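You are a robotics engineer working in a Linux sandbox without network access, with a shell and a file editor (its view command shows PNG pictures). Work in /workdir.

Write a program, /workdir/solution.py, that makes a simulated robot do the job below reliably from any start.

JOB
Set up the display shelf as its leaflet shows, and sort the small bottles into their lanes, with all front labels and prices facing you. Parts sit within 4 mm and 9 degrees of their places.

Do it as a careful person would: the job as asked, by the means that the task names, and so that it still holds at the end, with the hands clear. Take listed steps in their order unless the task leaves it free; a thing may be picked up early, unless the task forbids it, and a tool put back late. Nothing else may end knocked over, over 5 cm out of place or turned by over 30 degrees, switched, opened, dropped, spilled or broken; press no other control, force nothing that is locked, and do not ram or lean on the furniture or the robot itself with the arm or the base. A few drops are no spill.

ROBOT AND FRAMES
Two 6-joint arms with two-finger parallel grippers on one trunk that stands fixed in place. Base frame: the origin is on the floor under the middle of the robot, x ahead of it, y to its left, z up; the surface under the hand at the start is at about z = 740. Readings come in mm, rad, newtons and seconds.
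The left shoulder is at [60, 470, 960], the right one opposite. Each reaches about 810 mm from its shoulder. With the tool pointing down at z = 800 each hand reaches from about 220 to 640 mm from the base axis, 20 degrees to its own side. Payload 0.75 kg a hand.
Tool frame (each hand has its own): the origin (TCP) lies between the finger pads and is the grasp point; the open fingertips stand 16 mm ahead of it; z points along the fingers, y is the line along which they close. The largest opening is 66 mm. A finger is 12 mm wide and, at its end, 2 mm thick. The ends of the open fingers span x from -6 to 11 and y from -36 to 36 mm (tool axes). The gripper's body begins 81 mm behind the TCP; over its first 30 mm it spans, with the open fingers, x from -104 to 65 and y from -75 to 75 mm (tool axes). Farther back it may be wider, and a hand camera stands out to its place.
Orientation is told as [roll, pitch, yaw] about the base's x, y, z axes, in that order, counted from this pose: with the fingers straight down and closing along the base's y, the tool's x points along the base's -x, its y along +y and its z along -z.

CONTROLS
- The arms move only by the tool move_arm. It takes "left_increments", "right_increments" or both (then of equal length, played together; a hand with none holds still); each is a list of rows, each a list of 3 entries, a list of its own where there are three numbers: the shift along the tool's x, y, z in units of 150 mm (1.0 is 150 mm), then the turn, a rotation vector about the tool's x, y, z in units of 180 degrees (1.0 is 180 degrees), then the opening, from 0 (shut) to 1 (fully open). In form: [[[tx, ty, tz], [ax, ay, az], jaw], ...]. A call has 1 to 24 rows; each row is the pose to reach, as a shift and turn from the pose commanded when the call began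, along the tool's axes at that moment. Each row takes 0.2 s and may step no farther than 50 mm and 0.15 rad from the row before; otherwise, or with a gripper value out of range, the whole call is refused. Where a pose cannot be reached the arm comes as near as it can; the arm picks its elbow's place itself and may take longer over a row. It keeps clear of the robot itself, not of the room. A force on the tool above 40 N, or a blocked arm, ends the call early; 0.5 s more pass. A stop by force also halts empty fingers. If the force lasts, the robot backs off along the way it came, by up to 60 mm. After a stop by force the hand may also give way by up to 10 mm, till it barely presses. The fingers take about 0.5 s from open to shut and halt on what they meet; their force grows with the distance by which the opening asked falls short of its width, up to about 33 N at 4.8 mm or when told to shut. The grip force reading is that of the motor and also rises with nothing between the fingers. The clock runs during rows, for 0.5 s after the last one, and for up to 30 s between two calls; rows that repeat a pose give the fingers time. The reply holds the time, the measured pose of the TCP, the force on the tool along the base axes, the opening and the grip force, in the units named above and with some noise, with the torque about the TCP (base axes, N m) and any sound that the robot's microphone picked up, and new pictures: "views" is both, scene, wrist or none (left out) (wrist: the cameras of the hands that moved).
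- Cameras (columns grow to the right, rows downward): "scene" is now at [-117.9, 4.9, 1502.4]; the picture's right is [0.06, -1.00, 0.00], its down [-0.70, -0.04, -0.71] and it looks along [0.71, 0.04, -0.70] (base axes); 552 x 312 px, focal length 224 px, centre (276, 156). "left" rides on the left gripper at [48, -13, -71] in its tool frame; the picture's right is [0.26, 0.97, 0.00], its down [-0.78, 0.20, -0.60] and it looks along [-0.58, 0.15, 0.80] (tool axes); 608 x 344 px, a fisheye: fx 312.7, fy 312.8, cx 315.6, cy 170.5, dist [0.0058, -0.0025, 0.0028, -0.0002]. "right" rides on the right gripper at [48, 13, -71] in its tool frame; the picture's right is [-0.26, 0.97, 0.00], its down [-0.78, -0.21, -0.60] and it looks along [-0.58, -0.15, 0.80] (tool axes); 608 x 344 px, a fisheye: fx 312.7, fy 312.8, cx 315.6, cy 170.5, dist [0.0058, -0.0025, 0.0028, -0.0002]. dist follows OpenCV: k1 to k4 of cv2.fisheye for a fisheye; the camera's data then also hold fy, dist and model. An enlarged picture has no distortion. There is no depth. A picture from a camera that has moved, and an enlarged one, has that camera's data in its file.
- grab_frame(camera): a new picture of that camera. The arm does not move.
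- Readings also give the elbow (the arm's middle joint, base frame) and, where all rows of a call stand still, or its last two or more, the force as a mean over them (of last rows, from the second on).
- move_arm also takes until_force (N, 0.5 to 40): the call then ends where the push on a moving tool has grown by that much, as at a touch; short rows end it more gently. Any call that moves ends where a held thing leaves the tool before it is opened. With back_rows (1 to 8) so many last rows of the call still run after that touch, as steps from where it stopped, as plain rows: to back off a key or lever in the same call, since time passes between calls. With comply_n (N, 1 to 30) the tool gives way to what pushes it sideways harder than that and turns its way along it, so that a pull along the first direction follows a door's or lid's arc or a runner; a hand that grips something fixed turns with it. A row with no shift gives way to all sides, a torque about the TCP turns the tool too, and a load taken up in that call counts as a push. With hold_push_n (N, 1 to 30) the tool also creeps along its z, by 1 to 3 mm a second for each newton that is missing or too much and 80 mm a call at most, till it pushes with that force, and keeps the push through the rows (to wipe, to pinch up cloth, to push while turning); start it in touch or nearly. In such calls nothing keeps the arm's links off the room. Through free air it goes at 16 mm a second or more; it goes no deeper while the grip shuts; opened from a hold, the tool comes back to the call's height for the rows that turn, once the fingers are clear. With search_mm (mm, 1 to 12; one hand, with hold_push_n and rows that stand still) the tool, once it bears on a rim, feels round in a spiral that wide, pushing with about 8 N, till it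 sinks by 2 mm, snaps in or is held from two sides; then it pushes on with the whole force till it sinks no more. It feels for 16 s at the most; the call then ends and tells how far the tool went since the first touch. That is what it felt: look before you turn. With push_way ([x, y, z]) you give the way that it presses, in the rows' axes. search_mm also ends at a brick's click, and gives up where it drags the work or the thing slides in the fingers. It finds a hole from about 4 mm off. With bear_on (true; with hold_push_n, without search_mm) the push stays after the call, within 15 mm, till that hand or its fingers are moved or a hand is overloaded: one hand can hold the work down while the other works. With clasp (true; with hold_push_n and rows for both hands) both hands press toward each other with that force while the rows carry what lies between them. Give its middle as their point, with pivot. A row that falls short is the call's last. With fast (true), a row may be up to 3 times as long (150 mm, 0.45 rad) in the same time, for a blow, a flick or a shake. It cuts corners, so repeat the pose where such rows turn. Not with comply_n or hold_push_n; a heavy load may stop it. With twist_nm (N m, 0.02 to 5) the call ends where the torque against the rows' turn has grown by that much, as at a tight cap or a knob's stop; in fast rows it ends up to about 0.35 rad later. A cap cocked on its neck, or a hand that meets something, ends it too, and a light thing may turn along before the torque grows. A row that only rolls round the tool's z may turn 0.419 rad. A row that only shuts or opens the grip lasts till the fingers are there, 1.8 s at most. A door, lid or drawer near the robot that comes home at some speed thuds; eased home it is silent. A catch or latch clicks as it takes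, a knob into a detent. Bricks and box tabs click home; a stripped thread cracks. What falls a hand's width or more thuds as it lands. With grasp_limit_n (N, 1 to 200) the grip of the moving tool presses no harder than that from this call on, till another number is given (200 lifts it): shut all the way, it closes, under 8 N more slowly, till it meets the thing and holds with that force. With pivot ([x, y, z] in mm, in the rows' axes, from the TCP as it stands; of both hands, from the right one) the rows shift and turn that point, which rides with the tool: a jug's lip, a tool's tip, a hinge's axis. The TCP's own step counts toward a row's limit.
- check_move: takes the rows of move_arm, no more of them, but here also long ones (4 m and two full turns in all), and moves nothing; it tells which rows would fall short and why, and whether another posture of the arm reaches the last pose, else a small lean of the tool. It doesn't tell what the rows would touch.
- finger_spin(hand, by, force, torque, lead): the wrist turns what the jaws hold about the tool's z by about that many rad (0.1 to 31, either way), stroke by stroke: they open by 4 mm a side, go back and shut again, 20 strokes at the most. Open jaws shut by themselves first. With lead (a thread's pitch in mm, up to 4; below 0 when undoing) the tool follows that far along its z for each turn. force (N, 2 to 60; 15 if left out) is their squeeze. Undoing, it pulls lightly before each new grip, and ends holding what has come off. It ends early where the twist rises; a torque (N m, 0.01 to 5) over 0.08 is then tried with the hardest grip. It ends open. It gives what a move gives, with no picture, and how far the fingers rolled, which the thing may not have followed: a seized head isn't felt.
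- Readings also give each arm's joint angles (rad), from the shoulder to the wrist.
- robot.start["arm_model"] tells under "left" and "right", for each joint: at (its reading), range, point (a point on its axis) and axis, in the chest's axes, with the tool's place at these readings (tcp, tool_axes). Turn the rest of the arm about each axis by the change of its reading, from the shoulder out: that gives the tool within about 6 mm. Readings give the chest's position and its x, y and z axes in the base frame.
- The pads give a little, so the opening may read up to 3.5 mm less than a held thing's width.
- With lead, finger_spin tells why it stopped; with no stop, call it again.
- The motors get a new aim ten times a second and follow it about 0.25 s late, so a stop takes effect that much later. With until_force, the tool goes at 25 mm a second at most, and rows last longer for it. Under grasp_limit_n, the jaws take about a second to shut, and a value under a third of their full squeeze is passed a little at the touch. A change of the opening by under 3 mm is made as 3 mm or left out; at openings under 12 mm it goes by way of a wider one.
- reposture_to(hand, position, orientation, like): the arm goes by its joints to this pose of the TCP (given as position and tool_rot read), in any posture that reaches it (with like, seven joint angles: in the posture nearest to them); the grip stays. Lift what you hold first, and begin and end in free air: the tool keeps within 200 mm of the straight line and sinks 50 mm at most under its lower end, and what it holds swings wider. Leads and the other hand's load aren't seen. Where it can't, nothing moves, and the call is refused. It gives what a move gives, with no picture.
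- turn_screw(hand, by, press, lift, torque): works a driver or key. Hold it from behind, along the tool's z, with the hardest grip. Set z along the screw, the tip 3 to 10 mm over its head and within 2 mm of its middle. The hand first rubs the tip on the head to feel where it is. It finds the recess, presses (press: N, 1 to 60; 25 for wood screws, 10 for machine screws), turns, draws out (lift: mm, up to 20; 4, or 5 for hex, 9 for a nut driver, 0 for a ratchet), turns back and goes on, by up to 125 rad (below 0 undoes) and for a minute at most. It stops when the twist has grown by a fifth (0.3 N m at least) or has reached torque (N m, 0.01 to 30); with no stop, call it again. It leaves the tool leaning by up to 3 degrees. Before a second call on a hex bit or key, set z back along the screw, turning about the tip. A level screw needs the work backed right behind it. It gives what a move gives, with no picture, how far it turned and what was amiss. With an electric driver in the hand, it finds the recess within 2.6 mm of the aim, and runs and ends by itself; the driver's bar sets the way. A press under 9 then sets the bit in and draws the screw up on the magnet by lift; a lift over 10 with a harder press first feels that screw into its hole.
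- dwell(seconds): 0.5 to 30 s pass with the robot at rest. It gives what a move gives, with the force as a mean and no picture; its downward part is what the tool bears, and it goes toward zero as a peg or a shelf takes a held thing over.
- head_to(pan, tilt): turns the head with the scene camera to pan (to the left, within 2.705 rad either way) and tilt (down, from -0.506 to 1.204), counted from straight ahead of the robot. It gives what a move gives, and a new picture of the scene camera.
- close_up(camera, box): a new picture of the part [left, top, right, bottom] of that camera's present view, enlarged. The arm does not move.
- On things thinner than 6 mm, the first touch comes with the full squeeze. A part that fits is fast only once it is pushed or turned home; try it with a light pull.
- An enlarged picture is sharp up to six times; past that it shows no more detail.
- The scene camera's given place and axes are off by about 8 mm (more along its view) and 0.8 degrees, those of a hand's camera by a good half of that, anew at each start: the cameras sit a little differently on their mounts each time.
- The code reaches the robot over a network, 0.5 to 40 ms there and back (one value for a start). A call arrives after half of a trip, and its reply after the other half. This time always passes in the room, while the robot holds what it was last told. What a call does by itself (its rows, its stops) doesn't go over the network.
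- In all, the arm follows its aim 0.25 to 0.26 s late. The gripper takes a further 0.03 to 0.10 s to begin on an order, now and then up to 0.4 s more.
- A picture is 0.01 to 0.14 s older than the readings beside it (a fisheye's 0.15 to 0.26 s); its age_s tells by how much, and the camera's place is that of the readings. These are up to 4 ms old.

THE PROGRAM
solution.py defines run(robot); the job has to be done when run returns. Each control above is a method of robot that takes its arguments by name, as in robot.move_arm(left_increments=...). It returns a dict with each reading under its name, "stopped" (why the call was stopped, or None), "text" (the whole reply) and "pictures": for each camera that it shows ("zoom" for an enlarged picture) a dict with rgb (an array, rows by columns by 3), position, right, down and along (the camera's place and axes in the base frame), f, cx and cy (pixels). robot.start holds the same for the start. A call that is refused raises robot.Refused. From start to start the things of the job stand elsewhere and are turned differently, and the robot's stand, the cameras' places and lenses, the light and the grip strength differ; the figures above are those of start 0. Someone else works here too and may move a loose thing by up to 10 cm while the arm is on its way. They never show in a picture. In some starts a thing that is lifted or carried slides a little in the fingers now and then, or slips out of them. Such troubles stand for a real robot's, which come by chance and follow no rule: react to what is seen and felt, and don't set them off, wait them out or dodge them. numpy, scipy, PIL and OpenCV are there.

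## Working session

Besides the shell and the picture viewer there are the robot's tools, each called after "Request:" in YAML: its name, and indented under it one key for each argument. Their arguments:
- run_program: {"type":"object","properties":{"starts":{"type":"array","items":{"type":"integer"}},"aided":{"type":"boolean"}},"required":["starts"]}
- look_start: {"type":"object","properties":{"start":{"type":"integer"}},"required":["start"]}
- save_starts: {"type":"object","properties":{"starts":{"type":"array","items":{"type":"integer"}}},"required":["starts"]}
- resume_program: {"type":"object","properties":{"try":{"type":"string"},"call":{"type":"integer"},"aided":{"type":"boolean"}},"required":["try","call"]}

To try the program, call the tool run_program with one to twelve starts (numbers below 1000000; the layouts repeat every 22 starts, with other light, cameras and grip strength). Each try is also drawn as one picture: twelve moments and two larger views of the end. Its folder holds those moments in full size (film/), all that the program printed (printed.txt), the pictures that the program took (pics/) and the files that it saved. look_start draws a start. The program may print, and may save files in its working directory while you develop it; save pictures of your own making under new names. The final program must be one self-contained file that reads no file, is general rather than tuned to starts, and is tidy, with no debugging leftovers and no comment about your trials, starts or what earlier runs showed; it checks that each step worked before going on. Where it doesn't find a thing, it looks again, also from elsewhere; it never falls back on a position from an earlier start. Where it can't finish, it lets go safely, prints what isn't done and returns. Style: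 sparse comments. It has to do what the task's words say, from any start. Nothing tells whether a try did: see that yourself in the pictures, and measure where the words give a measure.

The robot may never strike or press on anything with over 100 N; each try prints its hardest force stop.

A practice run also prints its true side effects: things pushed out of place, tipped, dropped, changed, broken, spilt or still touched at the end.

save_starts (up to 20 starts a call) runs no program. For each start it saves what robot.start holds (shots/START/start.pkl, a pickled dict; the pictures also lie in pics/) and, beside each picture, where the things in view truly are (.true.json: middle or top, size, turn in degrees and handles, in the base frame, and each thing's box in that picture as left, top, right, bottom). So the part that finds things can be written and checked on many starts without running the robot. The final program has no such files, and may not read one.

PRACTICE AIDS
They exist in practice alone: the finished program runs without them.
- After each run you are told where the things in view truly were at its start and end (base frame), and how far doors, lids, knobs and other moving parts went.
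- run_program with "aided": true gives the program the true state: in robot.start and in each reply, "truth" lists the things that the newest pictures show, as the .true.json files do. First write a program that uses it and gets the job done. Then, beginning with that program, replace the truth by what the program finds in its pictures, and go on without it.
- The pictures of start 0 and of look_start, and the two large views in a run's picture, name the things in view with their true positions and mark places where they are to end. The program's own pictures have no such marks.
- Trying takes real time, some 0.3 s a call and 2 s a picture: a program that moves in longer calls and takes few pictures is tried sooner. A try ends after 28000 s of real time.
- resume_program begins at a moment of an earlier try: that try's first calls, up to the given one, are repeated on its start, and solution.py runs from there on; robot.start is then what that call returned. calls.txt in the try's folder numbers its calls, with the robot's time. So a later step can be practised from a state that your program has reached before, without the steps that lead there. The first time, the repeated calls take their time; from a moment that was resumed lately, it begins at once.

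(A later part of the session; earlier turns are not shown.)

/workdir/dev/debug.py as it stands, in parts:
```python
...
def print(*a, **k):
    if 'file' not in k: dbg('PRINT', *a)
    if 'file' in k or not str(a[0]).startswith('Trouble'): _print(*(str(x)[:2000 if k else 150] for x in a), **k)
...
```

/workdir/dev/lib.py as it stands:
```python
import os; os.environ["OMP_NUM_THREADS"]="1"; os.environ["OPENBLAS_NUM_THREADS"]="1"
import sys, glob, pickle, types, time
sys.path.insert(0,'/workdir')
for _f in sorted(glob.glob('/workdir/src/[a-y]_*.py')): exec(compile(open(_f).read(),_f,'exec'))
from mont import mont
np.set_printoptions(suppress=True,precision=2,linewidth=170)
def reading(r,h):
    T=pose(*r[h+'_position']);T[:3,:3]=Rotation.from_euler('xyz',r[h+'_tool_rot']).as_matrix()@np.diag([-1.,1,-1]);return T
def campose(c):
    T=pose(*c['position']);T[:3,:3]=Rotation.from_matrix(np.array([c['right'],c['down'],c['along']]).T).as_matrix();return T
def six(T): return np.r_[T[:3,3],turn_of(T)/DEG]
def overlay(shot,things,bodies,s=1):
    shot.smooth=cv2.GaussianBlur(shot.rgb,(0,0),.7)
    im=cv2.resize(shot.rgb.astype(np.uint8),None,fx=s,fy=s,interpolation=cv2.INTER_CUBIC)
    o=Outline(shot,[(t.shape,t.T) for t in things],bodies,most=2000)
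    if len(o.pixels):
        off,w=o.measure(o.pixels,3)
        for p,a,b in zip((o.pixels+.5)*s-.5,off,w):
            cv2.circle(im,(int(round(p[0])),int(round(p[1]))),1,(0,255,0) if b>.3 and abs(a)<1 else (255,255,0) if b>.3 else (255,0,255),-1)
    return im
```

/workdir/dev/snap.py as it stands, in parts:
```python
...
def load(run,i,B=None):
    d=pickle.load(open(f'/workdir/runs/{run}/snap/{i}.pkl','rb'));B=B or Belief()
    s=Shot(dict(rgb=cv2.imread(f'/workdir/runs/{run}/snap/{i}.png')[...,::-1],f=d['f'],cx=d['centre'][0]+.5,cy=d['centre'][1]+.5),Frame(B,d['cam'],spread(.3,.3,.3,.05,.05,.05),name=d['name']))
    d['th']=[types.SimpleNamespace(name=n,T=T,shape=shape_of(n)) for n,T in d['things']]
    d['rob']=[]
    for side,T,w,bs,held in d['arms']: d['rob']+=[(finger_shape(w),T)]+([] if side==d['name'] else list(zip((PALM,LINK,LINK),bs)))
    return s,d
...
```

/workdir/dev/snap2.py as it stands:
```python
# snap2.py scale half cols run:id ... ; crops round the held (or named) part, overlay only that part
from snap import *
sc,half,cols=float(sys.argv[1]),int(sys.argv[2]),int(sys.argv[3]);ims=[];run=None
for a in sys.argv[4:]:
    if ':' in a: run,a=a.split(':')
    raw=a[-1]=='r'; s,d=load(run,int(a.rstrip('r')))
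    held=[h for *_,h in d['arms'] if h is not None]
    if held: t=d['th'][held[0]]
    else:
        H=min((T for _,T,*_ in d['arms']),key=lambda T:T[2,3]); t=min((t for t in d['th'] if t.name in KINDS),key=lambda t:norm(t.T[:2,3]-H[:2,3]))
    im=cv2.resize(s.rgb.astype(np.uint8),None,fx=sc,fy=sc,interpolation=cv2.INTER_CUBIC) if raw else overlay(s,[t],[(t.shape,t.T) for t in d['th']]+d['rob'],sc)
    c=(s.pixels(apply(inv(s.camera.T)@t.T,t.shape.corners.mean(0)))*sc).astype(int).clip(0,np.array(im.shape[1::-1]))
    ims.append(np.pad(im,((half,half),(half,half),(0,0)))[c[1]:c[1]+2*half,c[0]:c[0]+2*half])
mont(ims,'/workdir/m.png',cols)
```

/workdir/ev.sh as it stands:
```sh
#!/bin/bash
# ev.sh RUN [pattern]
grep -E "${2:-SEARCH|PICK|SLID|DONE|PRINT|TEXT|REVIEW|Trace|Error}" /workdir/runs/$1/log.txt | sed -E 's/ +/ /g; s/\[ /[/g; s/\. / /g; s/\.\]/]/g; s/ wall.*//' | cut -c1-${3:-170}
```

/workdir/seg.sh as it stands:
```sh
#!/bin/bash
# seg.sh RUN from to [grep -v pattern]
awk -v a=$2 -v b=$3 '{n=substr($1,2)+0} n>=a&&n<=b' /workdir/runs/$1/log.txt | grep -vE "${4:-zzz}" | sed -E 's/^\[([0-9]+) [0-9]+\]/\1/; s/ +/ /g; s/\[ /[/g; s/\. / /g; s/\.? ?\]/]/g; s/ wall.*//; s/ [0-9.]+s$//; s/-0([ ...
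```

Request:
run_program:
  starts: [88,100,96,105,107,90]
  aided: true

```text
start 88: the program ran to its end; ended at 1195 s after 1005 calls; force stops 0; side effects: none; picture: runs/016_start88/film.png
truly, at the start (base frame, mm): lane divider middle [298.0, 275.0, 775.0], turned -107.0 degrees; lane divider middle [330.0, 265.0, 775.0], turned -107.0 degrees; lane divider middle [363.0, 255.0, 775.0], turned -107.0 degrees; front guard middle [679.0, 77.0, 768.0], turned -88.0 degrees; toilet cleaner ticket middle [436.0, -293.0, 771.0], turned -96.0 degrees; bathroom cleaner ticket middle [399.0, -193.0, 771.0], turned -96.0 degrees; bleach ticket middle [389.0, -288.0, 771.0], turned -96.0 degrees; floor cleaner ticket middle [447.0, -198.0, 771.0], turned -96.0 degrees; small bleach bottle middle [573.0, 516.0, 837.0], turned 53.0 degrees; small toilet cleaner bottle middle [577.0, 429.0, 829.0], turned -79.0 degrees; small floor cleaner bottle middle [582.0, 340.0, 829.0], turned 85.0 degrees; small bathroom cleaner bottle middle [651.0, 520.0, 829.0], turned -101.0 degrees; small toilet cleaner bottle middle [656.0, 431.0, 829.0], turned 108.0 degrees; small bleach bottle middle [660.0, 344.0, 837.0], turned -157.0 degrees; small bathroom cleaner bottle middle [567.0, -182.0, 829.0], turned 95.0 degrees; small floor cleaner bottle middle [565.0, -270.0, 829.0], turned -101.0 degrees
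truly, at the end (base frame, mm): lane divider middle [546.0, 143.0, 783.0], turned -180.0 degrees; lane divider middle [544.0, 66.0, 783.0], turned -180.0 degrees; lane divider middle [546.0, -13.0, 783.0], turned 0.0 degrees; front guard middle [458.0, 64.0, 776.0], turned -90.0 degrees; toilet cleaner ticket middle [433.0, 182.0, 779.0], turned -90.0 degrees; bathroom cleaner ticket middle [433.0, 104.0, 779.0], turned -90.0 degrees; bleach ticket middle [433.0, 26.0, 779.0], turned -90.0 degrees; floor cleaner ticket middle [433.0, -51.0, 779.0], turned -90.0 degrees; small bleach bottle middle [547.0, 26.0, 849.0], turned -91.0 degrees; small toilet cleaner bottle middle [593.0, 183.0, 841.0], turned -86.0 degrees; small floor cleaner bottle middle [496.0, -52.0, 842.0], turned -88.0 degrees; small bathroom cleaner bottle middle [593.0, 104.0, 841.0], turned -90.0 degrees; small toilet cleaner bottle middle [547.0, 182.0, 841.0], turned -90.0 degrees; small bleach bottle middle [594.0, 26.0, 849.0], turned -89.0 degrees; small bathroom cleaner bottle middle [499.0, 104.0, 841.0], turned -91.0 degrees; small floor cleaner bottle middle [596.0, -52.0, 842.0], turned -89.0 degrees
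The display is set up.

start 100: the program ran to its end; ended at 531 s after 545 calls; force stops 0; side effects: none; picture: runs/016_start100/film.png
truly, at the start (base frame, mm): lane divider middle [393.0, 374.0, 775.0], turned -90.0 degrees; lane divider middle [427.0, 374.0, 775.0], turned -90.0 degrees; lane divider middle [461.0, 374.0, 775.0], turned -90.0 degrees; front guard middle [682.0, 80.0, 768.0], turned -89.0 degrees; toilet cleaner ticket middle [384.0, -265.0, 771.0], turned -74.0 degrees; bathroom cleaner ticket middle [312.0, -186.0, 771.0], turned -74.0 degrees; bleach ticket middle [338.0, -278.0, 771.0], turned -74.0 degrees; floor cleaner ticket middle [359.0, -173.0, 771.0], turned -74.0 degrees; small bleach bottle middle [571.0, 501.0, 837.0], turned 58.0 degrees; small toilet cleaner bottle middle [583.0, 416.0, 829.0], turned -74.0 degrees; small floor cleaner bottle middle [596.0, 327.0, 829.0], turned 90.0 degrees; small bathroom cleaner bottle middle [648.0, 513.0, 829.0], turned -96.0 degrees; small toilet cleaner bottle middle [661.0, 425.0, 829.0], turned 113.0 degrees; small bleach bottle middle [674.0, 339.0, 837.0], turned -152.0 degrees; small bathroom cleaner bottle middle [585.0, -172.0, 829.0], turned 94.0 degrees; small floor cleaner bottle middle [582.0, -260.0, 829.0], turned -102.0 degrees
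truly, at the end (base frame, mm): lane divider middle [544.0, -39.0, 770.0], turned 0.0 degrees; lane divider middle [427.0, 374.0, 775.0], turned -90.0 degrees; lane divider middle [461.0, 374.0, 775.0], turned -90.0 degrees; front guard middle [682.0, 80.0, 768.0], turned -89.0 degrees; toilet cleaner ticket middle [384.0, -265.0, 771.0], turned -74.0 degrees; bathroom cleaner ticket middle [312.0, -186.0, 771.0], turned -74.0 degrees; bleach ticket middle [338.0, -278.0, 771.0], turned -74.0 degrees; floor cleaner ticket middle [359.0, -173.0, 771.0], turned -74.0 degrees; small bleach bottle middle [571.0, 501.0, 837.0], turned 58.0 degrees; small toilet cleaner bottle middle [583.0, 416.0, 829.0], turned -74.0 degrees; small floor cleaner bottle middle [596.0, 327.0, 829.0], turned 90.0 degrees; small bathroom cleaner bottle middle [648.0, 513.0, 829.0], turned -96.0 degrees; small toilet cleaner bottle middle [661.0, 425.0, 829.0], turned 113.0 degrees; small bleach bottle middle [674.0, 339.0, 837.0], turned -152.0 degrees; small bathroom cleaner bottle middle [585.0, -172.0, 829.0], turned 94.0 degrees; small floor cleaner bottle middle [582.0, -260.0, 829.0], turned -102.0 degrees
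Stopped: the divider does not get right of lane 3.
Not done: the divider right of lane 3, the divider right of lane 2, the divider right of lane 1, the front guard in its slot, the toilet cleaner ticke

start 96: the program ran to its end; ended at 1102 s after 969 calls; force stops 1, the hardest at 47 N; side effects: none; picture: runs/016_start96/film.png
truly, at the start (base frame, mm): lane divider middle [393.0, 337.0, 775.0], turned -87.0 degrees; lane divider middle [427.0, 339.0, 775.0], turned -87.0 degrees; lane divider middle [461.0, 342.0, 775.0], turned -87.0 degrees; front guard middle [633.0, 15.0, 768.0], turned -92.0 degrees; toilet cleaner ticket middle [315.0, -300.0, 771.0], turned -87.0 degrees; bathroom cleaner ticket middle [262.0, -207.0, 771.0], turned -87.0 degrees; bleach ticket middle [267.0, -303.0, 771.0], turned -87.0 degrees; floor cleaner ticket middle [310.0, -204.0, 771.0], turned -87.0 degrees; small bleach bottle middle [544.0, 442.0, 837.0], turned 48.0 degrees; small toilet cleaner bottle middle [541.0, 355.0, 829.0], turned -84.0 degrees; small floor cleaner bottle middle [538.0, 266.0, 829.0], turned 80.0 degrees; small bathroom cleaner bottle middle [621.0, 440.0, 829.0], turned -106.0 degrees; small toilet cleaner bottle middle [619.0, 351.0, 829.0], turned 103.0 degrees; small bleach bottle middle [616.0, 264.0, 837.0], turned -162.0 degrees; small bathroom cleaner bottle middle [539.0, -236.0, 829.0], turned 101.0 degrees; small floor cleaner bottle middle [546.0, -324.0, 829.0], turned -95.0 degrees
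truly, at the end (base frame, mm): lane divider middle [495.0, -63.0, 783.0], turned 0.0 degrees; lane divider middle [495.0, 15.0, 783.0], turned -180.0 degrees; lane divider middle [495.0, 93.0, 783.0], turned -180.0 degrees; front guard middle [407.0, 12.0, 789.0], turned -90.0 degrees; toilet cleaner ticket middle [315.0, -300.0, 771.0], turned -87.0 degrees; bathroom cleaner ticket middle [262.0, -207.0, 771.0], turned -87.0 degrees; bleach ticket middle [267.0, -303.0, 771.0], turned -87.0 degrees; floor cleaner ticket middle [310.0, -204.0, 771.0], turned -87.0 degrees; small bleach bottle middle [544.0, 442.0, 837.0], turned 48.0 degrees; small toilet cleaner bottle middle [541.0, 355.0, 829.0], turned -84.0 degrees; small floor cleaner bottle middle [538.0, 266.0, 829.0], turned 80.0 degrees; small bathroom cleaner bottle middle [621.0, 440.0, 829.0], turned -106.0 degrees; small toilet cleaner bottle middle [619.0, 351.0, 829.0], turned 103.0 degrees; small bleach bottle middle [616.0, 264.0, 837.0], turned -162.0 degrees; small bathroom cleaner bottle middle [539.0, -236.0, 829.0], turned 101.0 degrees; small floor cleaner bottle middle [546.0, -324.0, 829.0], turned -95.0 degrees
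Stopped: the front guard does not get in its slot.
Not done: the front guard in its slot, the toilet cleaner ticket at lane 1, the bathroom cleaner ticket at lane 2, the bleach ticket at lane 3, the fl

start 105: the program ran to its end; ended at 1314 s after 1111 calls; force stops 0; side effects: none; picture: runs/016_start105/film.png
truly, at the start (base frame, mm): lane divider middle [308.0, 309.0, 775.0], turned -91.0 degrees; lane divider middle [342.0, 309.0, 775.0], turned -91.0 degrees; lane divider middle [376.0, 308.0, 775.0], turned -91.0 degrees; front guard middle [652.0, 22.0, 768.0], turned -87.0 degrees; toilet cleaner ticket middle [410.0, -357.0, 771.0], turned -70.0 degrees; bathroom cleaner ticket middle [332.0, -283.0, 771.0], turned -70.0 degrees; bleach ticket middle [364.0, -374.0, 771.0], turned -70.0 degrees; floor cleaner ticket middle [377.0, -267.0, 771.0], turned -70.0 degrees; small bleach bottle middle [562.0, 457.0, 837.0], turned 44.0 degrees; small toilet cleaner bottle middle [553.0, 370.0, 829.0], turned -88.0 degrees; small floor cleaner bottle middle [545.0, 281.0, 829.0], turned 76.0 degrees; small bathroom cleaner bottle middle [640.0, 449.0, 829.0], turned -110.0 degrees; small toilet cleaner bottle middle [631.0, 360.0, 829.0], turned 99.0 degrees; small bleach bottle middle [622.0, 274.0, 837.0], turned -166.0 degrees; small bathroom cleaner bottle middle [516.0, -222.0, 829.0], turned 96.0 degrees; small floor cleaner bottle middle [516.0, -310.0, 829.0], turned -100.0 degrees
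truly, at the end (base frame, mm): lane divider middle [494.0, 93.0, 783.0], turned 180.0 degrees; lane divider middle [494.0, 15.0, 783.0], turned -180.0 degrees; lane divider middle [495.0, -63.0, 783.0], turned 0.0 degrees; front guard middle [408.0, 15.0, 776.0], turned -90.0 degrees; toilet cleaner ticket middle [383.0, 132.0, 779.0], turned -91.0 degrees; bathroom cleaner ticket middle [383.0, 55.0, 779.0], turned -90.0 degrees; bleach ticket middle [383.0, -23.0, 779.0], turned -90.0 degrees; floor cleaner ticket middle [383.0, -102.0, 779.0], turned -90.0 degrees; small bleach bottle middle [448.0, -23.0, 849.0], turned -90.0 degrees; small toilet cleaner bottle middle [544.0, 133.0, 841.0], turned -87.0 degrees; small floor cleaner bottle middle [448.0, -102.0, 842.0], turned -90.0 degrees; small bathroom cleaner bottle middle [498.0, 53.0, 841.0], turned -90.0 degrees; small toilet cleaner bottle middle [494.0, 130.0, 841.0], turned -90.0 degrees; small bleach bottle middle [496.0, -24.0, 849.0], turned -90.0 degrees; small bathroom cleaner bottle middle [449.0, 54.0, 841.0], turned -91.0 degrees; small floor cleaner bottle middle [544.0, -103.0, 842.0], turned -90.0 degrees
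The display is set up.

start 107: the program ran to its end; ended at 1382 s after 1171 calls; force stops 0; side effects: none; picture: runs/016_start107/film.png
truly, at the start (base frame, mm): lane divider middle [319.0, 366.0, 775.0], turned -103.0 degrees; lane divider middle [353.0, 359.0, 775.0], turned -103.0 degrees; lane divider middle [386.0, 351.0, 775.0], turned -103.0 degrees; front guard middle [644.0, 63.0, 768.0], turned -90.0 degrees; toilet cleaner ticket middle [424.0, -296.0, 771.0], turned -90.0 degrees; bathroom cleaner ticket middle [376.0, -200.0, 771.0], turned -90.0 degrees; bleach ticket middle [376.0, -296.0, 771.0], turned -90.0 degrees; floor cleaner ticket middle [424.0, -200.0, 771.0], turned -90.0 degrees; small bleach bottle middle [523.0, 486.0, 837.0], turned 55.0 degrees; small toilet cleaner bottle middle [529.0, 400.0, 829.0], turned -77.0 degrees; small floor cleaner bottle middle [537.0, 311.0, 829.0], turned 87.0 degrees; small bathroom cleaner bottle middle [600.0, 493.0, 829.0], turned -99.0 degrees; small toilet cleaner bottle middle [608.0, 404.0, 829.0], turned 110.0 degrees; small bleach bottle middle [615.0, 317.0, 837.0], turned -155.0 degrees; small bathroom cleaner bottle middle [516.0, -172.0, 829.0], turned 96.0 degrees; small floor cleaner bottle middle [516.0, -260.0, 829.0], turned -100.0 degrees
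truly, at the end (base frame, mm): lane divider middle [495.0, 143.0, 783.0], turned 0.0 degrees; lane divider middle [495.0, 65.0, 783.0], turned 0.0 degrees; lane divider middle [494.0, -13.0, 783.0], turned 0.0 degrees; front guard middle [408.0, 65.0, 776.0], turned -90.0 degrees; toilet cleaner ticket middle [383.0, 182.0, 779.0], turned -90.0 degrees; bathroom cleaner ticket middle [383.0, 104.0, 779.0], turned -90.0 degrees; bleach ticket middle [383.0, 26.0, 779.0], turned -90.0 degrees; floor cleaner ticket middle [383.0, -52.0, 779.0], turned -90.0 degrees; small bleach bottle middle [543.0, 25.0, 849.0], turned -91.0 degrees; small toilet cleaner bottle middle [542.0, 184.0, 841.0], turned -87.0 degrees; small floor cleaner bottle middle [449.0, -52.0, 842.0], turned -89.0 degrees; small bathroom cleaner bottle middle [544.0, 103.0, 841.0], turned -90.0 degrees; small toilet cleaner bottle middle [496.0, 181.0, 841.0], turned -90.0 degrees; small bleach bottle middle [495.0, 26.0, 849.0], turned -90.0 degrees; small bathroom cleaner bottle middle [450.0, 106.0, 841.0], turned -91.0 degrees; small floor cleaner bottle middle [544.0, -51.0, 842.0], turned -89.0 degrees
The display is set up.

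start 90: the program ran to its end; ended at 1181 s after 994 calls; force stops 0; side effects: none; picture: runs/016_start90/film.png
truly, at the start (base frame, mm): lane divider middle [338.0, 462.0, 775.0], turned -89.0 degrees; lane divider middle [372.0, 462.0, 775.0], turned -89.0 degrees; lane divider middle [406.0, 463.0, 775.0], turned -89.0 degrees; front guard middle [637.0, 179.0, 768.0], turned -89.0 degrees; toilet cleaner ticket middle [383.0, -162.0, 771.0], turned -66.0 degrees; bathroom cleaner ticket middle [300.0, -95.0, 771.0], turned -66.0 degrees; bleach ticket middle [339.0, -182.0, 771.0], turned -66.0 degrees; floor cleaner ticket middle [343.0, -75.0, 771.0], turned -66.0 degrees; small bleach bottle middle [539.0, 603.0, 837.0], turned 43.0 degrees; small toilet cleaner bottle middle [529.0, 517.0, 829.0], turned -89.0 degrees; small floor cleaner bottle middle [518.0, 428.0, 829.0], turned 75.0 degrees; small bathroom cleaner bottle middle [617.0, 593.0, 829.0], turned -111.0 degrees; small toilet cleaner bottle middle [606.0, 505.0, 829.0], turned 98.0 degrees; small bleach bottle middle [596.0, 419.0, 837.0], turned -167.0 degrees; small bathroom cleaner bottle middle [546.0, -84.0, 829.0], turned 102.0 degrees; small floor cleaner bottle middle [554.0, -172.0, 829.0], turned -94.0 degrees
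truly, at the end (base frame, mm): lane divider middle [496.0, 243.0, 783.0], turned 0.0 degrees; lane divider middle [495.0, 165.0, 783.0], turned 0.0 degrees; lane divider middle [495.0, 87.0, 783.0], turned 180.0 degrees; front guard middle [408.0, 165.0, 776.0], turned 90.0 degrees; toilet cleaner ticket middle [383.0, 281.0, 779.0], turned -90.0 degrees; bathroom cleaner ticket middle [383.0, 203.0, 779.0], turned -90.0 degrees; bleach ticket middle [383.0, 126.0, 779.0], turned -90.0 degrees; floor cleaner ticket middle [383.0, 48.0, 779.0], turned -90.0 degrees; small bleach bottle middle [496.0, 125.0, 849.0], turned -89.0 degrees; small toilet cleaner bottle middle [544.0, 284.0, 841.0], turned -87.0 degrees; small floor cleaner bottle middle [496.0, 48.0, 842.0], turned -90.0 degrees; small bathroom cleaner bottle middle [545.0, 203.0, 841.0], turned -90.0 degrees; small toilet cleaner bottle middle [496.0, 283.0, 841.0], turned -88.0 degrees; small bleach bottle middle [544.0, 126.0, 849.0], turned -91.0 degrees; small bathroom cleaner bottle middle [494.0, 203.0, 841.0], turned -91.0 degrees; small floor cleaner bottle middle [544.0, 48.0, 842.0], turned -90.0 degrees
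The display is set up.
```

```bash
cd /workdir; cp -r src /tmp/src016; ./ev.sh 016_start100 | cut -c1-130; ./seg.sh 016_start100 64 100 "things" 130 | head -60
```

```text
[43 13] SEARCH 10011 True 7 set() [0 1 2 3]
[61 79] PICK left divider [392 375 748 -0 -0 -0] tool z [0.04, -0.77, -0.64] x [-0.05, -0.64, 0.76] at [-1 58 33] room 0.39
[93 129] DONE divider [0.9 -0 -0.1 -0 -0.6 -0.2] est-true [-1 1.3 0.5] yaw -0 tilt 1/0
[93 129] PICK left divider [393 375 748 -0 -1 -0] tool z [0.04, -0.77, -0.64] x [-0.05, -0.64, 0.76] at [-1 58 33] room 0.40
[130 191] DONE divider [-0.3 -0.5 -0 -0 -0.1 -0.1] est-true [-0.9 1.1 0.1] yaw 0 tilt 0/0
[130 191] PICK left divider [545 144 757 0 -0 90] tool z [0.77, 0.0, -0.64] x [0.64, -0.0, 0.77] at [0 58 33] room 0.48
[205 256] PRINT Trouble: the divider does not go into its place.
[276 313] PRINT Trouble: the divider does not go into its place.
[342 366] PRINT Trouble: the divider does not go into its place.
[407 416] PRINT Trouble: the divider does not go into its place.
[473 466] PRINT Trouble: the divider does not go into its place.
[538 518] PRINT Trouble: the divider does not go into its place.
[539 519] PRINT Stopped: the divider does not get right of lane 3.
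[545 531] PRINT Not done: the divider right of lane 3, the divider right of lane 2, the divider right of lane 1, the front guard i
64 go left [391 433 843] err [-.1 .6 -.5] [.3 .1 -.2] w 17.2 
65 go left [391 433 828] err [.4 -.5 -.5] [-.2 .2 .2] w 17.2 
67 fit scene divider .95 [.3 .1 0 0 -.3 -.1] e [-.6 1.6 .6] yaw 0 tilt 1/0
67 fit left divider .9 [-.4 -.1 .1 .1 -.1 .2] e [-1 1.5 .7] yaw 0 tilt 1/0
68 go left [391 433 781] err [2.5 .7 .2] [0 -.3 .2] w 17.2 
69 go left [391 433 781] err [-.1 .5 -.5] [.2 -.2 -.2] w 17.2 
70 grip left 0 3.0 25.7 shift [.1 .3 .1 0 .1 -.1]
71 go left [390 434 810] err [-.3 -.4 .8] [-.2 .1 -.1] w 3.0 F[5.8, 1.7, -7.1]
73 fit scene divider .98 [.2 -.2 1.1 -.4 -.2 -.2] e [-.9 1.7 .2] yaw 0 tilt 4/4
73 fit left divider .83 [-.1 .2 -.3 .4 .1 .2] e [-.9 1.8 0] yaw 0 tilt 4/4
73 fit scene divider .98 [-.1 -.4 1.5 -.5 -.3 -.2] e [-1.2 1.6 .6] yaw 0 tilt 4/4
73 fit left divider .83 [.2 .4 -.6 .4 .1 .3] e [-.9 1.8 .1] yaw 0 tilt 4/4
73 plan divider 18.0
73 CARRY left divider [392 375 748 0 0 0]
74 go left [390 433 826] err [-.5 -.5 1.3] [-.1 -.1 0] w 3.0 
76 fit scene divider .96 [-.1 .4 -.1 0 0 -.1] e [-.6 1.7 0] yaw 0 tilt 4/4
76 fit left divider .9 [-.1 0 -.2 .1 .1 0] e [-.6 1.7 -.1] yaw 0 tilt 4/4
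77 go left [392 433 825] err [.1 0 0] [-.2 -.1 .1] w 3.0 
79 fit scene divider .98 [0 .2 .3 -.1 -.1 -.1] e [-.5 1.7 .1] yaw 0 tilt 0/0
79 fit left divider .84 [.1 .1 -.2 .1 0 .1] e [-.4 1.8 -.1] yaw 0 tilt 0/0
79 fit scene divider .98 [0 .2 .4 -.2 -.1 -.2] e [-.6 1.8 .3] yaw 0 tilt 0/0
79 fit left divider .85 [.1 .2 -.4 .2 0 .2] e [-.4 1.9 -.1] yaw 0 tilt 0/0
79 put
80 go left [392 433 795] err [1.1 .6 1.5] [.1 .1 -.1] w 3.0 
82 fit scene divider .96 [.1 .3 -.3 -.2 -.2 -.1] e [-.5 2.5 -.3] yaw 0 tilt 0/0
82 fit left divider .74 [0 .1 -.2 .1 0 .1] e [-.5 2.6 -.5] yaw 0 tilt 0/0
82 fit scene divider .97 [.2 .6 -.3 -.3 -.3 -.1] e [-.5 2.9 -.3] yaw 0 tilt 0/0
82 fit left divider .74 [0 .2 -.2 .2 0 .1] e [-.5 3.1 -.5] yaw 0 tilt 0/0
83 go left [392 433 795] err [.9 -.4 .2] [0 -.2 0] w 3.0 
84 go left [392 433 795] err [-.1 0 -.3] [.1 0 -.1] w 3.0 
85 go left [392 433 784] err [.9 .4 .2] [.1 -.1 0] w 3.0 F[-2.7, -.1, 3.1]
86 go left [392 433 777] err [1.3 .6 2.3] [-.1 -.1 .2] w 3.0 F[-6.2, -.3, 9.3]
88 fit scene divider .95 [0 0 -.1 .1 0 -.1] e [-.6 2.1 -1] yaw 0 tilt 0/1
88 fit left divider .89 [-.1 -.1 0 -.1 0 -.1] e [-.7 2 -1] yaw 0 tilt 0/1
88 fit scene divider .96 [-.1 1 0 .1 0 0] e [-.6 3.1 -1] yaw 0 tilt 0/1
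88 fit left divider .91 [-.1 -.2 0 -.2 0 -.1] e [-.7 2.9 -.9] yaw 0 tilt 0/1
88 release [1.1 .7 -.8 1 .7 -.5] [-.1 -.1 0]
89 go left [393 433 779] err [.1 0 0] [0 0 -.1] w 3.0 F[-6.2, -1.0, 6.7]
90 grip left 15.0 15.0 .1 shift [.1 .1 -.1 .1 0 -.1]
91 go left [393 433 828] err [-1 .2 -1] [.1 .2 -.1] w 15.0 
93 fit scene divider .94 [.4 -.3 0 0 -.5 -.2] e [-1.5 1.2 .6] yaw 0 tilt 1/0
93 fit left divider .81 [.5 0 -.2 0 0 0] e [-1 1.3 .5] yaw 0 tilt 1/0
93 fit scene divider .95 [.2 -.8 .8 -.4 -.9 -.3] e [-1.9 .8 1.4] yaw 0 tilt 1/0
93 fit left divider .82 [.6 .7 -1.6 .4 .5 .2] e [-1 1.3 -.1] yaw 0 tilt 1/0
93 DONE divider [.9 0 -.1 0 -.6 -.2] e [-1 1.3 .5] yaw 0 tilt 1/0
93 plan divider 9.4
93 plan divider 10.9
93 plan divider 10.1
93 PICK left divider [393 375 748 0 -1 0] tool z [.04, -.77, -.64] x [-.05, -.64, .76] at [-1 58 33] room .40
94 go left [392 434 842] err [-1.4 -.2 -.7] [.1 -.1 -.2] w 17.9 
95 go left [392 433 843] err [.4 -.5 .2] [-.3 .2 .2] w 17.9 
96 go left [392 433 828] err [-.3 -.3 -.2] [-.2 0 0] w 17.9 
98 fit scene divider .97 [0 0 0 0 -.1 0] e [-1 1.3 .5] yaw 0 tilt 1/0
98 fit left divider .88 [0 0 0 0 -.1 .1] e [-1.1 1.3 .5] yaw 0 tilt 1/0
99 go left [392 433 781] err [1.8 .5 .7] [.1 -.1 .3] w 17.9 
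100 go left [392 433 781] err [-.3 .5 -.2] [.1 0 -.1] w 17.9 
```

```bash
cd /workdir && ./ev.sh 016_start96 | cut -c1-150 | sed -n 8,24p; for s in 88 105 107 90; do echo == $s; ./ev.sh 016_start$s "SLID|TEXT|PRINT|REVIEW|SEARCH" 170; done
```

```text
[193 252] PICK left front guard [633 10 748 -0 -1 -2] tool z [0.19, -0.35, -0.92] x [0.11, 0.94, -0.33] at [-5 111 37] room 0.08
[208 272] TEXT stopped in row 4 (left hand): the force on the tool passed its limit at 47 N (the readings are from after the stop); the commanded pose
[208 272] PRINT Trouble: the left arm stopped: stopped in row 4 (left hand): the force on the tool passed its limit at 47 N (the readings are from aft
[215 278] SLID [-0.6 -0 5.2 -0.4 -0.4 -0.2]
[359 438] PRINT Trouble: the front guard does not go into its place.
[510 602] PRINT Trouble: the front guard does not go into its place.
[661 766] PRINT Trouble: the front guard does not go into its place.
[812 930] PRINT Trouble: the front guard does not go into its place.
[963 1091] PRINT Trouble: the front guard does not go into its place.
[964 1093] PRINT Stopped: the front guard does not get in its slot.
[969 1102] PRINT Not done: the front guard in its slot, the toilet cleaner ticket at lane 1, the bathroom cleaner ticket at lane 2, the bleach ticket 
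== 88
[42 13] SEARCH 10011 True 7 set() [0 1 2 3]
[172 232] SLID [1 7.1 -26.6 11 -0.7 0.2]
[720 874] SLID [1.3 -0.1 -0.1 -0.1 -0.4 -2.9]
[1005 1195] REVIEW 2.1/1 0.4/0 0.7/0 0.7/0 0.0/0 0.3/0 0.6/0 0.6/0 1.1/1 1.0/1 1.7/1 0.8/0 1.0/0 0.6/1 0.7/1 2.0/2 1.5/0 2.7/1 2.7/0 1.2/0 shelf [449.4 52.7 740 0 -0 -0.7
[1005 1195] PRINT The display is set up.
== 105
[43 13] SEARCH 10011 True 7 set() [0 1 2 3]
[254 320] SLID [-0.2 -0.5 -7.6 -0.7 -0.5 0.4]
[260 324] SLID [0.2 0.4 7.1 0.7 0.1 -0.4]
[280 343] SLID [-0.2 -0.8 -4.6 -1.2 -0 -0 ]
[304 370] SLID [0.1 0.2 -5.1 0.4 -0.1 0.1]
[494 590] SLID [-2.5 6 -1.5 2.3 0.9 -0.6]
[581 686] SLID [-12.8 -5.1 -21.3 -3.1 4.8 6.5]
[619 730] SLID [3.8 0.4 -1.7 0.1 -1.6 -0.4]
[879 1056] SLID [0.1 -0.3 -4.5 -0.1 -0 -3 ]
[1111 1314] REVIEW 2.0/0 0.6/0 0.3/0 0.5/0 0.1/1 0.7/0 0.7/0 0.5/0 1.2/1 2.9/2 1.0/1 2.8/0 2.1/1 0.6/1 1.3/1 1.0/0 1.0/1 1.0/0 1.0/0 1.1/0 shelf [397.1 17.7 740 0 0 0.2]
[1111 1314] PRINT The display is set up.
== 107
[42 13] SEARCH 10011 True 7 set() [0 1 2 3]
[251 304] SLID [-0.2 -0.4 -5.1 -0.8 0.1 0 ]
[258 312] SLID [0 0.2 4.8 0.2 0 0 ]
[1017 1194] SLID [-0.2 -0.2 0 0 0 3.1]
[1128 1332] SLID [-4.6 -1.9 -0.6 -0.6 1.6 1.1]
[1171 1382] REVIEW 1.3/0 0.5/0 0.6/0 0.5/0 1.4/1 0.4/0 0.1/0 0.5/0 2.2/1 1.8/3 1.7/3 1.1/1 1.6/0 2.1/1 0.8/1 0.7/0 0.7/2 0.9/0 0.9/0 1.6/1 shelf [397.4 73.6 740 0 -0 0.1]
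[1171 1382] PRINT The display is set up.
== 90
[43 10] SEARCH 10011 True 7 set() [0 1 2 3]
[994 1181] REVIEW 0.5/0 0.1/0 0.4/0 0.5/1 0.5/0 0.6/1 0.2/0 0.3/0 1.3/1 0.2/1 2.4/1 1.1/0 1.9/1 2.2/2 1.1/2 1.1/1 0.7/1 1.2/0 0.9/0 2.4/1 shelf [409.8 177.6 740 0 -0 0.6]
[994 1181] PRINT The display is set up.
```

```bash
cd /workdir && cat > last.sh <<'E'
#!/bin/bash
# last.sh RUN from to : like seg.sh, but one line per look (all shares + final error)
/workdir/seg.sh $1 $2 $3 "things|plan" 200 | awk '$2=="fit"{ for(i=4;i<=NF;i++) if($i ~ /^(-?\.[0-9]+|None|0|1\.0)$/){sh=$i;break}; s=s" "substr($3,1,1)sh; n=$1; if(c++<2){e=$0; if(!sub(/.* e \[/,"e [",e)) e=""}; next} {if(s){print n s,e; s="";c=0}; print} END{if(s)print n s,e}' | cut -c1-${4:-120}
E
chmod +x last.sh; ./last.sh 016_start100 138 176; echo; ./last.sh 016_start96 200 256
```

```text
138 go left [488 143 820] err [-.2 .7 -1.3] [.2 0 0] w 3.0 F[4.4, -5.4, -7.1]
140 s.99 l.94 e [-1.3 1.1 .2] yaw 0 tilt 1/0
140 CARRY left divider [545 -12 757 0 0 90]
141 go left [488 144 849] err [-.5 1.2 -.5] [.3 -.1 0] w 3.0 
143 s.96 l.87 s.96 l.88 e [-1.5 1 -.9] yaw 0 tilt 1/1
144 go left [483 -11 851] err [-.4 .1 -.8] [.3 -.1 -.1] w 3.0 
146 sNone l.91 sNone l.93 e [-.8 1.3 -.1] yaw 0 tilt 1/0
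146 put
147 go left [484 -11 808] err [-.2 .2 -.9] [.2 -.2 .1] w 3.0 
149 sNone l.97 e [-.3 1.3 -.7] yaw 0 tilt 1/0
150 go left [487 -11 807] err [.9 .4 -1.6] [0 .2 -.2] w 3.0 
152 sNone l.97 e [-.1 .7 -.9] yaw 0 tilt 0/1
153 go left [487 -11 807] err [-.5 1.1 -1.2] [.2 0 .3] w 3.0 
154 go left [487 -11 807] err [-.2 -.5 -.5] [-.3 0 0] w 3.0 
155 go left [487 -11 796] err [1 -2.5 5.8] [-.7 -.4 0] w 3.0 F[-6.7, 10.6, 5.5]
157 sNone l.97 e [-.1 1 -1.5] yaw 0 tilt 1/1
158 go left [488 -13 809] err [-.1 .1 -3.2] [.1 .2 -.1] w 3.0 F[7.2, -14.1, -6.6]
160 sNone l.96 e [.5 1.1 -.7] yaw 0 tilt 1/1
161 go left [482 -11 809] err [.3 1.9 -2.6] [.3 .2 .2] w 3.0 
162 go left [482 -11 809] err [-.3 .7 -1.8] [.3 .1 -.1] w 3.0 
164 sNone l.98 e [.5 .6 -2] yaw 1 tilt 0/1
165 go left [486 -11 808] err [.8 -.6 2.8] [-.2 -.2 .1] w 3.0 
167 sNone l.98 e [1.2 1.1 -1.7] yaw 0 tilt 0/1
168 go left [485 -11 809] err [.7 .2 .7] [-.1 0 .1] w 3.0 
169 go left [486 -11 798] err [1.4 -1.1 2.3] [-.5 -.3 .2] w 3.0 F[.9, -1.2, 2.3]
170 go left [486 -11 791] err [2.7 -1.6 9.6] [-.6 -.6 0] w 3.0 F[-8.6, 12.3, 10.7]
172 sNone l.88 sNone l.92 e [2.1 1.1 -1.5] yaw 1 tilt 1/0
173 go left [488 -12 808] err [-.9 1 -3.8] [.3 .3 -.4] w 3.0 F[5.0, -8.7, -5.8]
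175 sNone l.98 e [2 1.5 -1.6] yaw 0 tilt 0/1
176 go left [481 -11 810] err [.4 -.5 -2.8] [.2 0 0] w 3.0 

200 go left [632 121 785] err [.6 -.7 .8] [-.1 -.3 .1] w 24.9 
201 grip left 0 2.9 33.1 shift [.6 -.2 .2 .1 .1 .2]
202 go left [632 121 816] err [3 .2 2.1] [-.2 -.4 .1] w 2.9 F[20.6, -9.4, -3.9]
204 s.99 l.83 s.99 l.84 e [1.6 -5.8 -.9] yaw 0 tilt 12/12
204 CARRY left front guard [407 10 757 0 0 0]
205 go left [635 121 878] err [.4 .5 17.3] [-.7 -1 0] w 2.9 
207 s.56 l.91 s.92 l.51 e [5.8 -9.8 -2] yaw 0 tilt 13/13
208 TEXT stopped in row 4 (left hand): the force on the tool passed its limit at 47 N (the readings are from after the s
208 PRINT Trouble: the left arm stopped: stopped in row 4 (left hand): the force on the tool passed its limit at 47 N (t
209 grip left 0 2.9 33.2 shift [-.6 1.8 -2.1 -.3 -.1 0]
209 CARRY left front guard [407 10 757 0 0 0]
210 go left [619 125 882] err [.1 .2 17.3] [-.4 -.9 .6] w 2.9 
212 s.87 l.8 s.91 l.68 e [4.6 -8.5 -6.1] yaw 0 tilt 9/9
213 go left [404 122 884] err [6.6 -5.6 21.4] [-1.3 -3 .2] w 2.9 
215 s.87 l.76 s.96 l.73 e [.4 -6 -.3] yaw 0 tilt 4/4
215 SLID [-.6 0 5.2 -.4 -.4 -.2]
215 put
216 go left [406 123 837] err [3.8 -3.4 13.1] [-1.3 -1.5 0] w 2.9 
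217 go left [406 123 837] err [2.2 -.6 9.6] [-.5 -1 -.2] w 2.9 
218 go left [406 123 837] err [2 -1.5 9.2] [-.9 -.8 .4] w 2.9 
219 go left [406 123 837] err [3.7 -1.2 9.5] [-.5 -1.2 -.1] w 2.9 
220 go left [406 123 837] err [1.4 -1.8 8.9] [-.6 -.7 -.3] w 2.9 
222 s.95 l.81 s.96 l.81 e [.3 -5.5 -.6] yaw 0 tilt 1/1
223 go left [406 123 836] err [.3 -1.9 7.9] [-.8 -.7 -.1] w 2.9 
224 go left [406 123 836] err [3.4 -2.5 9.7] [-1 -1.1 -.1] w 2.9 
225 go left [406 123 836] err [1.2 .4 7] [-.3 -.5 .1] w 2.9 
226 go left [406 123 836] err [1.3 -.4 6.2] [-.3 -.5 .1] w 2.9 
227 go left [406 123 836] err [2.2 -2 6.4] [-.6 -.9 .1] w 2.9 
228 go left [406 123 836] err [1.3 -1.9 6.4] [-.7 -.7 -.1] w 2.9 
229 go left [406 123 836] err [.4 -.6 6] [-.4 -.4 .1] w 2.9 
230 go left [407 123 823] err [3 -1.6 7.4] [-.7 -.9 0] w 2.9 
231 go left [407 123 823] err [1.8 -.8 6.6] [-.5 -.5 .2] w 2.9 
232 go left [407 123 823] err [1.4 -.3 6.1] [-.4 -.4 .1] w 2.9 
233 go left [407 123 823] err [1.4 -.3 5.4] [-.4 -.7 .1] w 2.9 
234 go left [407 123 823] err [2.4 -1.9 7.4] [-.7 -.8 -.1] w 2.9 
236 s.96 l.86 s.96 l.89 e [-.1 -5.1 .2] yaw 0 tilt 1/1
237 go left [407 123 823] err [.3 -2.1 6.5] [-.5 -.5 -.3] w 2.9 
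238 go left [407 123 823] err [1.1 -.5 5.9] [-.2 -.7 -.1] w 2.9 
239 go left [407 123 823] err [1.7 -.6 5] [-.2 -.6 0] w 2.9 
240 go left [407 123 823] err [2.3 -1 5.4] [-.5 -.7 .2] w 2.9 
241 go left [407 123 823] err [.9 -1.1 5.1] [-.5 -.4 -.1] w 2.9 
242 go left [407 123 823] err [-.4 -.3 4.6] [-.4 0 0] w 2.9 
243 go left [407 123 823] err [2.3 -2.1 6.7] [-.4 -.6 -.2] w 2.9 
244 go left [407 123 812] err [1.8 -1.7 7.1] [-.3 -.7 0] w 2.9 F[1.3, -1.7, 2.6]
248 s.95 l.94 s.94 l.93 e [-.5 -5.3 -.8] yaw 0 tilt 1/0
249 go left [409 121 836] err [2.2 -1.7 11.6] [-.9 -1.2 0] w 2.9 F[.2, -.2, -6.7]
251 s.95 l.85 s.95 l.85 e [.2 -5.2 -.6] yaw 0 tilt 2/2
252 go left [407 122 836] err [1.6 -2 8.4] [-.8 -1 -.2] w 2.9 
253 go left [407 122 836] err [1.3 -.5 7.1] [-.3 -.7 .2] w 2.9 
254 go left [407 122 836] err [2.1 -2.1 7.5] [-.6 -.7 0] w 2.9 
255 go left [407 122 836] err [1.4 -1.1 5.6] [-.5 -.7 0] w 2.9 
256 go left [407 122 836] err [.9 -.3 5.2] [-.3 -.5 .3] w 2.9 
```

```bash
cd /workdir && grep TEXT runs/016_start96/log.txt | cut -c1-900; sed -n '203,212p' runs/016_start96/calls.txt; cd dev; rm -f ../m*.png; python3 snap.py 016_start96 0.78 203 204 206 207 211 212 214 215; python3 - <<'E'
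import pickle,numpy as np
np.set_printoptions(precision=3,suppress=True)
for i in (199,204,207,212,215,222): 
    try: d=pickle.load(open(f'/workdir/runs/016_start96/snap/{i}.pkl','rb')); print(i,d['q']['left'][0],d['q']['left'][1])
    except Exception as e: print(e)
E
```

```text
[208 272] TEXT stopped in row 4 (left hand): the force on the tool passed its limit at 47 N (the readings are from after the stop); the commanded pose is now the measured one ["left joints allow a turn about the tool's z of: [1.745, -4.189]", 'stops so far: 1, the hardest at 47 N', 'stopped in row 4 (left hand): the force on the tool passed its limit at 47 N (the readings are from after the stop); the commanded pose is now the measured one']
203 267.1 s close_up
204 267.4 s close_up
205 269.8 s move_arm
206 269.8 s close_up
207 270.1 s close_up
208 271.5 s move_arm
209 272.2 s move_arm
210 274.4 s move_arm
211 274.4 s close_up
212 274.7 s close_up
[Errno 2] No such file or directory: '/workdir/runs/016_start96/snap/199.pkl'
204 [ 0.458  1.144  0.522  0.312  1.103 -1.259] [-1. -1. -1. -1.  1.  1.]
207 [ 0.455  1.092  0.371  0.3    1.278 -1.212] [-1.  1. -1. -1.  1.  1.]
212 [ 0.461  1.07   0.384  0.296  1.361 -1.175] [ 0.571  1.    -1.    -1.     1.     1.   ]
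215 [ 0.668  0.35   1.666  0.407  0.821 -1.113] [ 1. -1.  1.  1. -1.  1.]
222 [ 0.66   0.456  1.716  0.462  0.727 -1.189] [ 1.  1.  1.  1.  1. -1.]
```

View /workdir/m.png

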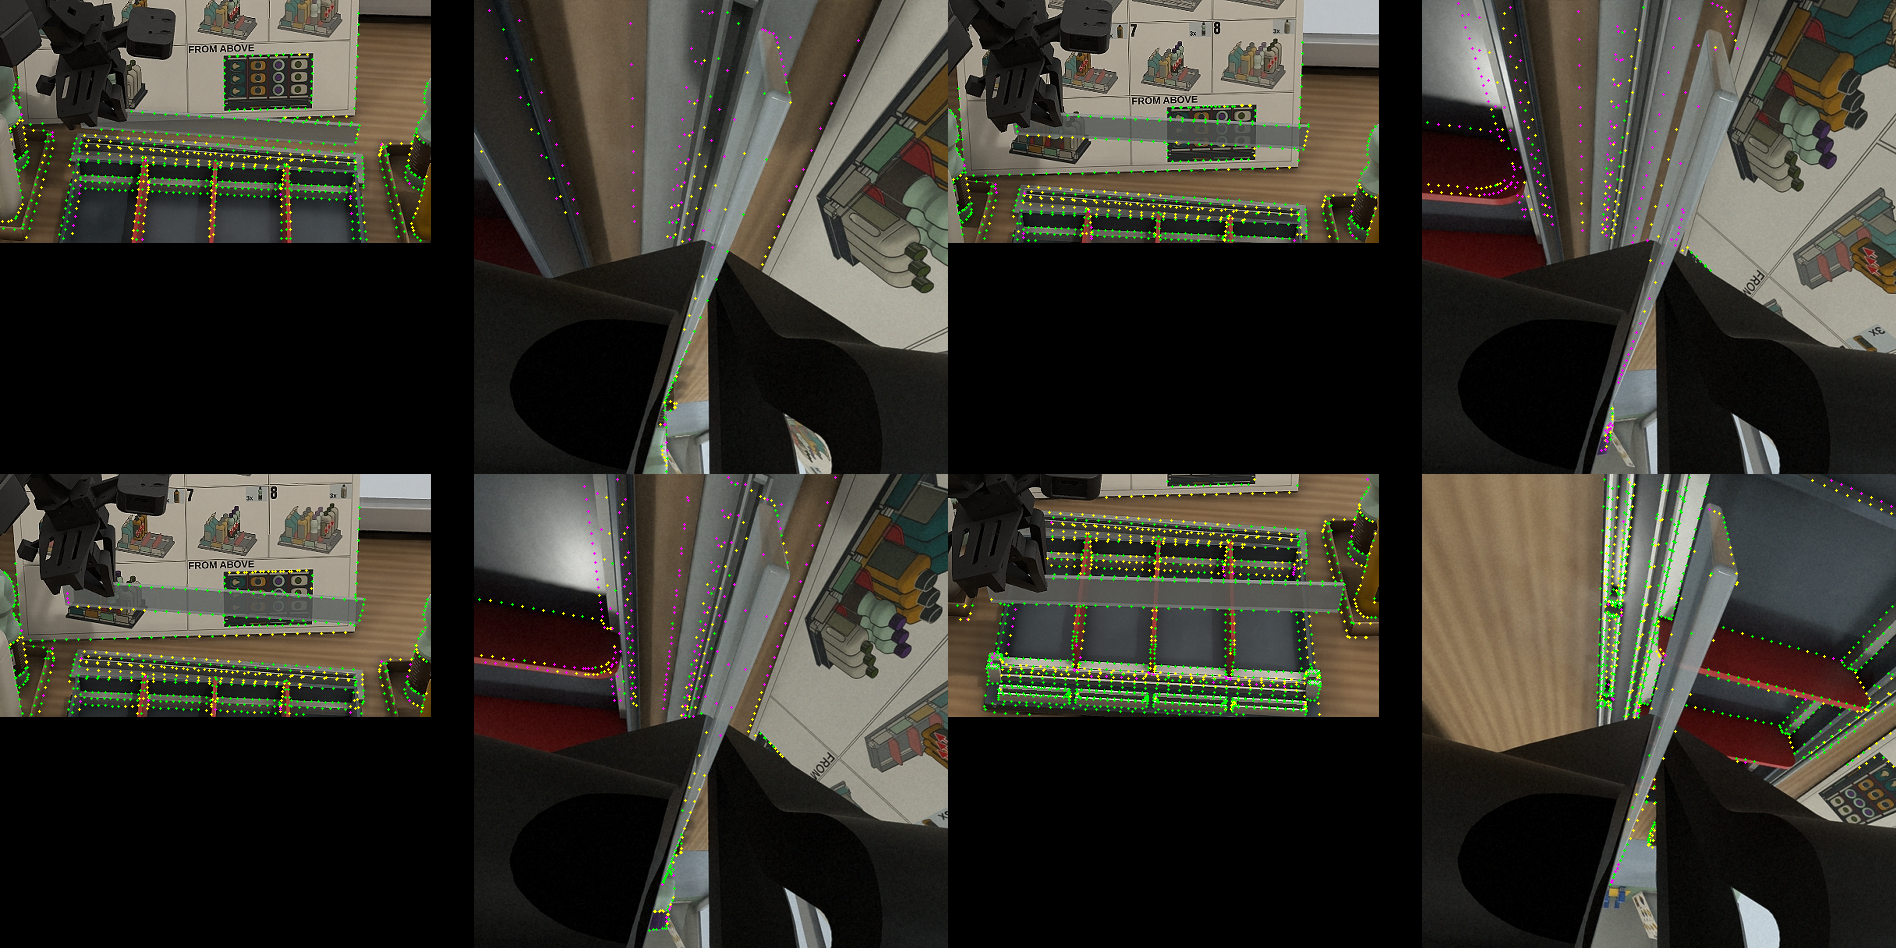

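```bash
cd /workdir && ./last.sh 016_start105 246 306 | grep -v " go "; echo; ./last.sh 016_start105 572 600 | grep -v " go "; echo; ./last.sh 016_start107 243 262 | grep -v " go "; cd dev;  rm -f ../m*.png; python3 snap2.py 1.3 190 5 016_start105:253 254 279 280 304 016_start107:250 251 016_start105:578 580 581
```

```text
251 s.79 r.83 s.81 r.85 e [-10.6 2.6 -.2] yaw 1 tilt 1/1
254 s.78 r.48 s.77 r.51 s.78 r.66 e [-10.2 1.5 -7.6] yaw 1 tilt 1/1
254 SLID [-.2 -.5 -7.6 -.7 -.5 .4]
257 s.62 r.73 s.76 r.3 s.75 r.64 e [-11.1 1.9 -7.8] yaw 2 tilt 1/1
260 s.51 r.72 s.81 r.79 e [-10.9 1.8 -6.5] yaw 1 tilt 0/1
260 SLID [.2 .4 7.1 .7 .1 -.4]
269 s.88 r.82 s.93 r.83 e [-11.3 1.9 -2.4] yaw 0 tilt 0/1
272 s.99 r.79 s.99 r.81 e [-10.5 1.7 1] yaw 1 tilt 1/1
276 s.98 r.72 s.98 r.74 e [-10.6 2.2 2.9] yaw 0 tilt 0/0
280 s.75 r.84 s.9 r.8 e [-11.2 1.6 .9] yaw 1 tilt 0/1
280 SLID [-.2 -.8 -4.6 -1.2 0 0]
286 s.84 r.77 s.96 r.79 e [-10.7 1.9 -3] yaw 1 tilt 1/1
286 release [.3 -.1 .3 0 -.1 .4] [-.1 .3 -.3]
288 grip right 15.0 15.2 .0 shift [-4.5 -1.3 3.9 .2 -.3 .2]
291 s.89 r.88 s.88 r.89 e [-10.9 2.1 .6] yaw 1 tilt 1/0
291 DONE toilet ticket [.2 0 0 0 -.6 .1] e [-10.9 2.1 .6] yaw 1 tilt 1/0
291 PICK right bathroom ticket [323 -281 748 0 0 20] tool z [-.11, .32, -.94] x [-.33, .88, .34] at [0 -6 40] room .34
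296 s.96 r.75 s.92 r.76 e [-9.6 1.8 .1] yaw 0 tilt 0/0
298 grip right 0 3.0 21.1 shift [-.1 .4 .1 -.1 -.1 .1]
301 s.96 r.83 s.97 r.81 e [-9.1 1.7 .3] yaw 1 tilt 1/1
301 CARRY right bathroom ticket [372 56 757 0 0 0]
304 s.89 r.79 s.98 r.8 e [-9.4 1.6 1.8] yaw 1 tilt 2/1
304 SLID [.1 .2 -5.1 .4 -.1 .1]

576 s.74 l.75 s.75 l.74 
578 grip left 0 24.1 20.8 shift [1.1 .2 1.3 -.1 0 -.5]
581 s.22 l.33 s.52 l.65 s.57 l.63 
581 SLID [-12.8 -5.1 -21.3 -3.1 4.8 6.5]
581 CARRY left toilet [436 135 757 0 0 0]
584 s.71 l.65 s.71 l.65 s.73 l.68 
587 s.51 l.56 s.55 l.58 s.58 l.55 
587 put
591 s.61 l.53 s.62 l.52 s.68 l.56 
594 s.63 l.54 s.63 l.53 s.63 l.52 
597 s.64 l.52 s.64 l.52 s.66 l.52 
600 s.67 l.53 s.67 l.53 s.67 l.5 

245 s.86 r.79 s.92 r.85 e [-12.2 6.7 .2] yaw 0 tilt 7/7
248 s.94 r.72 s.95 r.7 e [-11.4 8 2.3] yaw 0 tilt 1/1
248 put
251 s.6 r.83 s.94 r.75 e [-10.9 8.2 1.2] yaw 0 tilt 0/0
251 SLID [-.2 -.4 -5.1 -.8 .1 0]
258 sNone r.65 sNone r.83 e [-10.9 8.2 -3.5] yaw 0 tilt 0/1
258 SLID [0 .2 4.8 .2 0 0]
258 release [-.3 -.8 1.8 -.3 -.8 1.8] [0 .3 0]
260 grip right 15.0 14.8 .0 shift [-.4 -.6 -.1 .2 -.1 0]Traceback (most recent call last):
  File "/workdir/dev/snap2.py", line 6, in <module>
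    raw=a[-1]=='r'; s,d=load(run,int(a.rstrip('r')))
                        ~~~~^^^^^^^^^^^^^^^^^^^^^^^^
  File "/workdir/dev/snap.py", line 6, in load
    d=pickle.load(open(f'/workdir/runs/{run}/snap/{i}.pkl','rb'));B=B or Belief()
                  ~~~~^^^^^^^^^^^^^^^^^^^^^^^^^^^^^^^^^^^^^^^^^^
FileNotFoundError: [Errno 2] No such file or directory: '/workdir/runs/016_start105/snap/578.pkl'
```

View /workdir/m.png

```text
The path /workdir/m.png does not exist. Please provide a valid path.
```

```bash
cd /workdir/dev;  rm -f ../m*.png; python3 snap2.py 1.3 190 5 016_start105:253 254 254r 279 280 016_start107:250 251 016_start105:580 581 584
```

```text
(no output)
```

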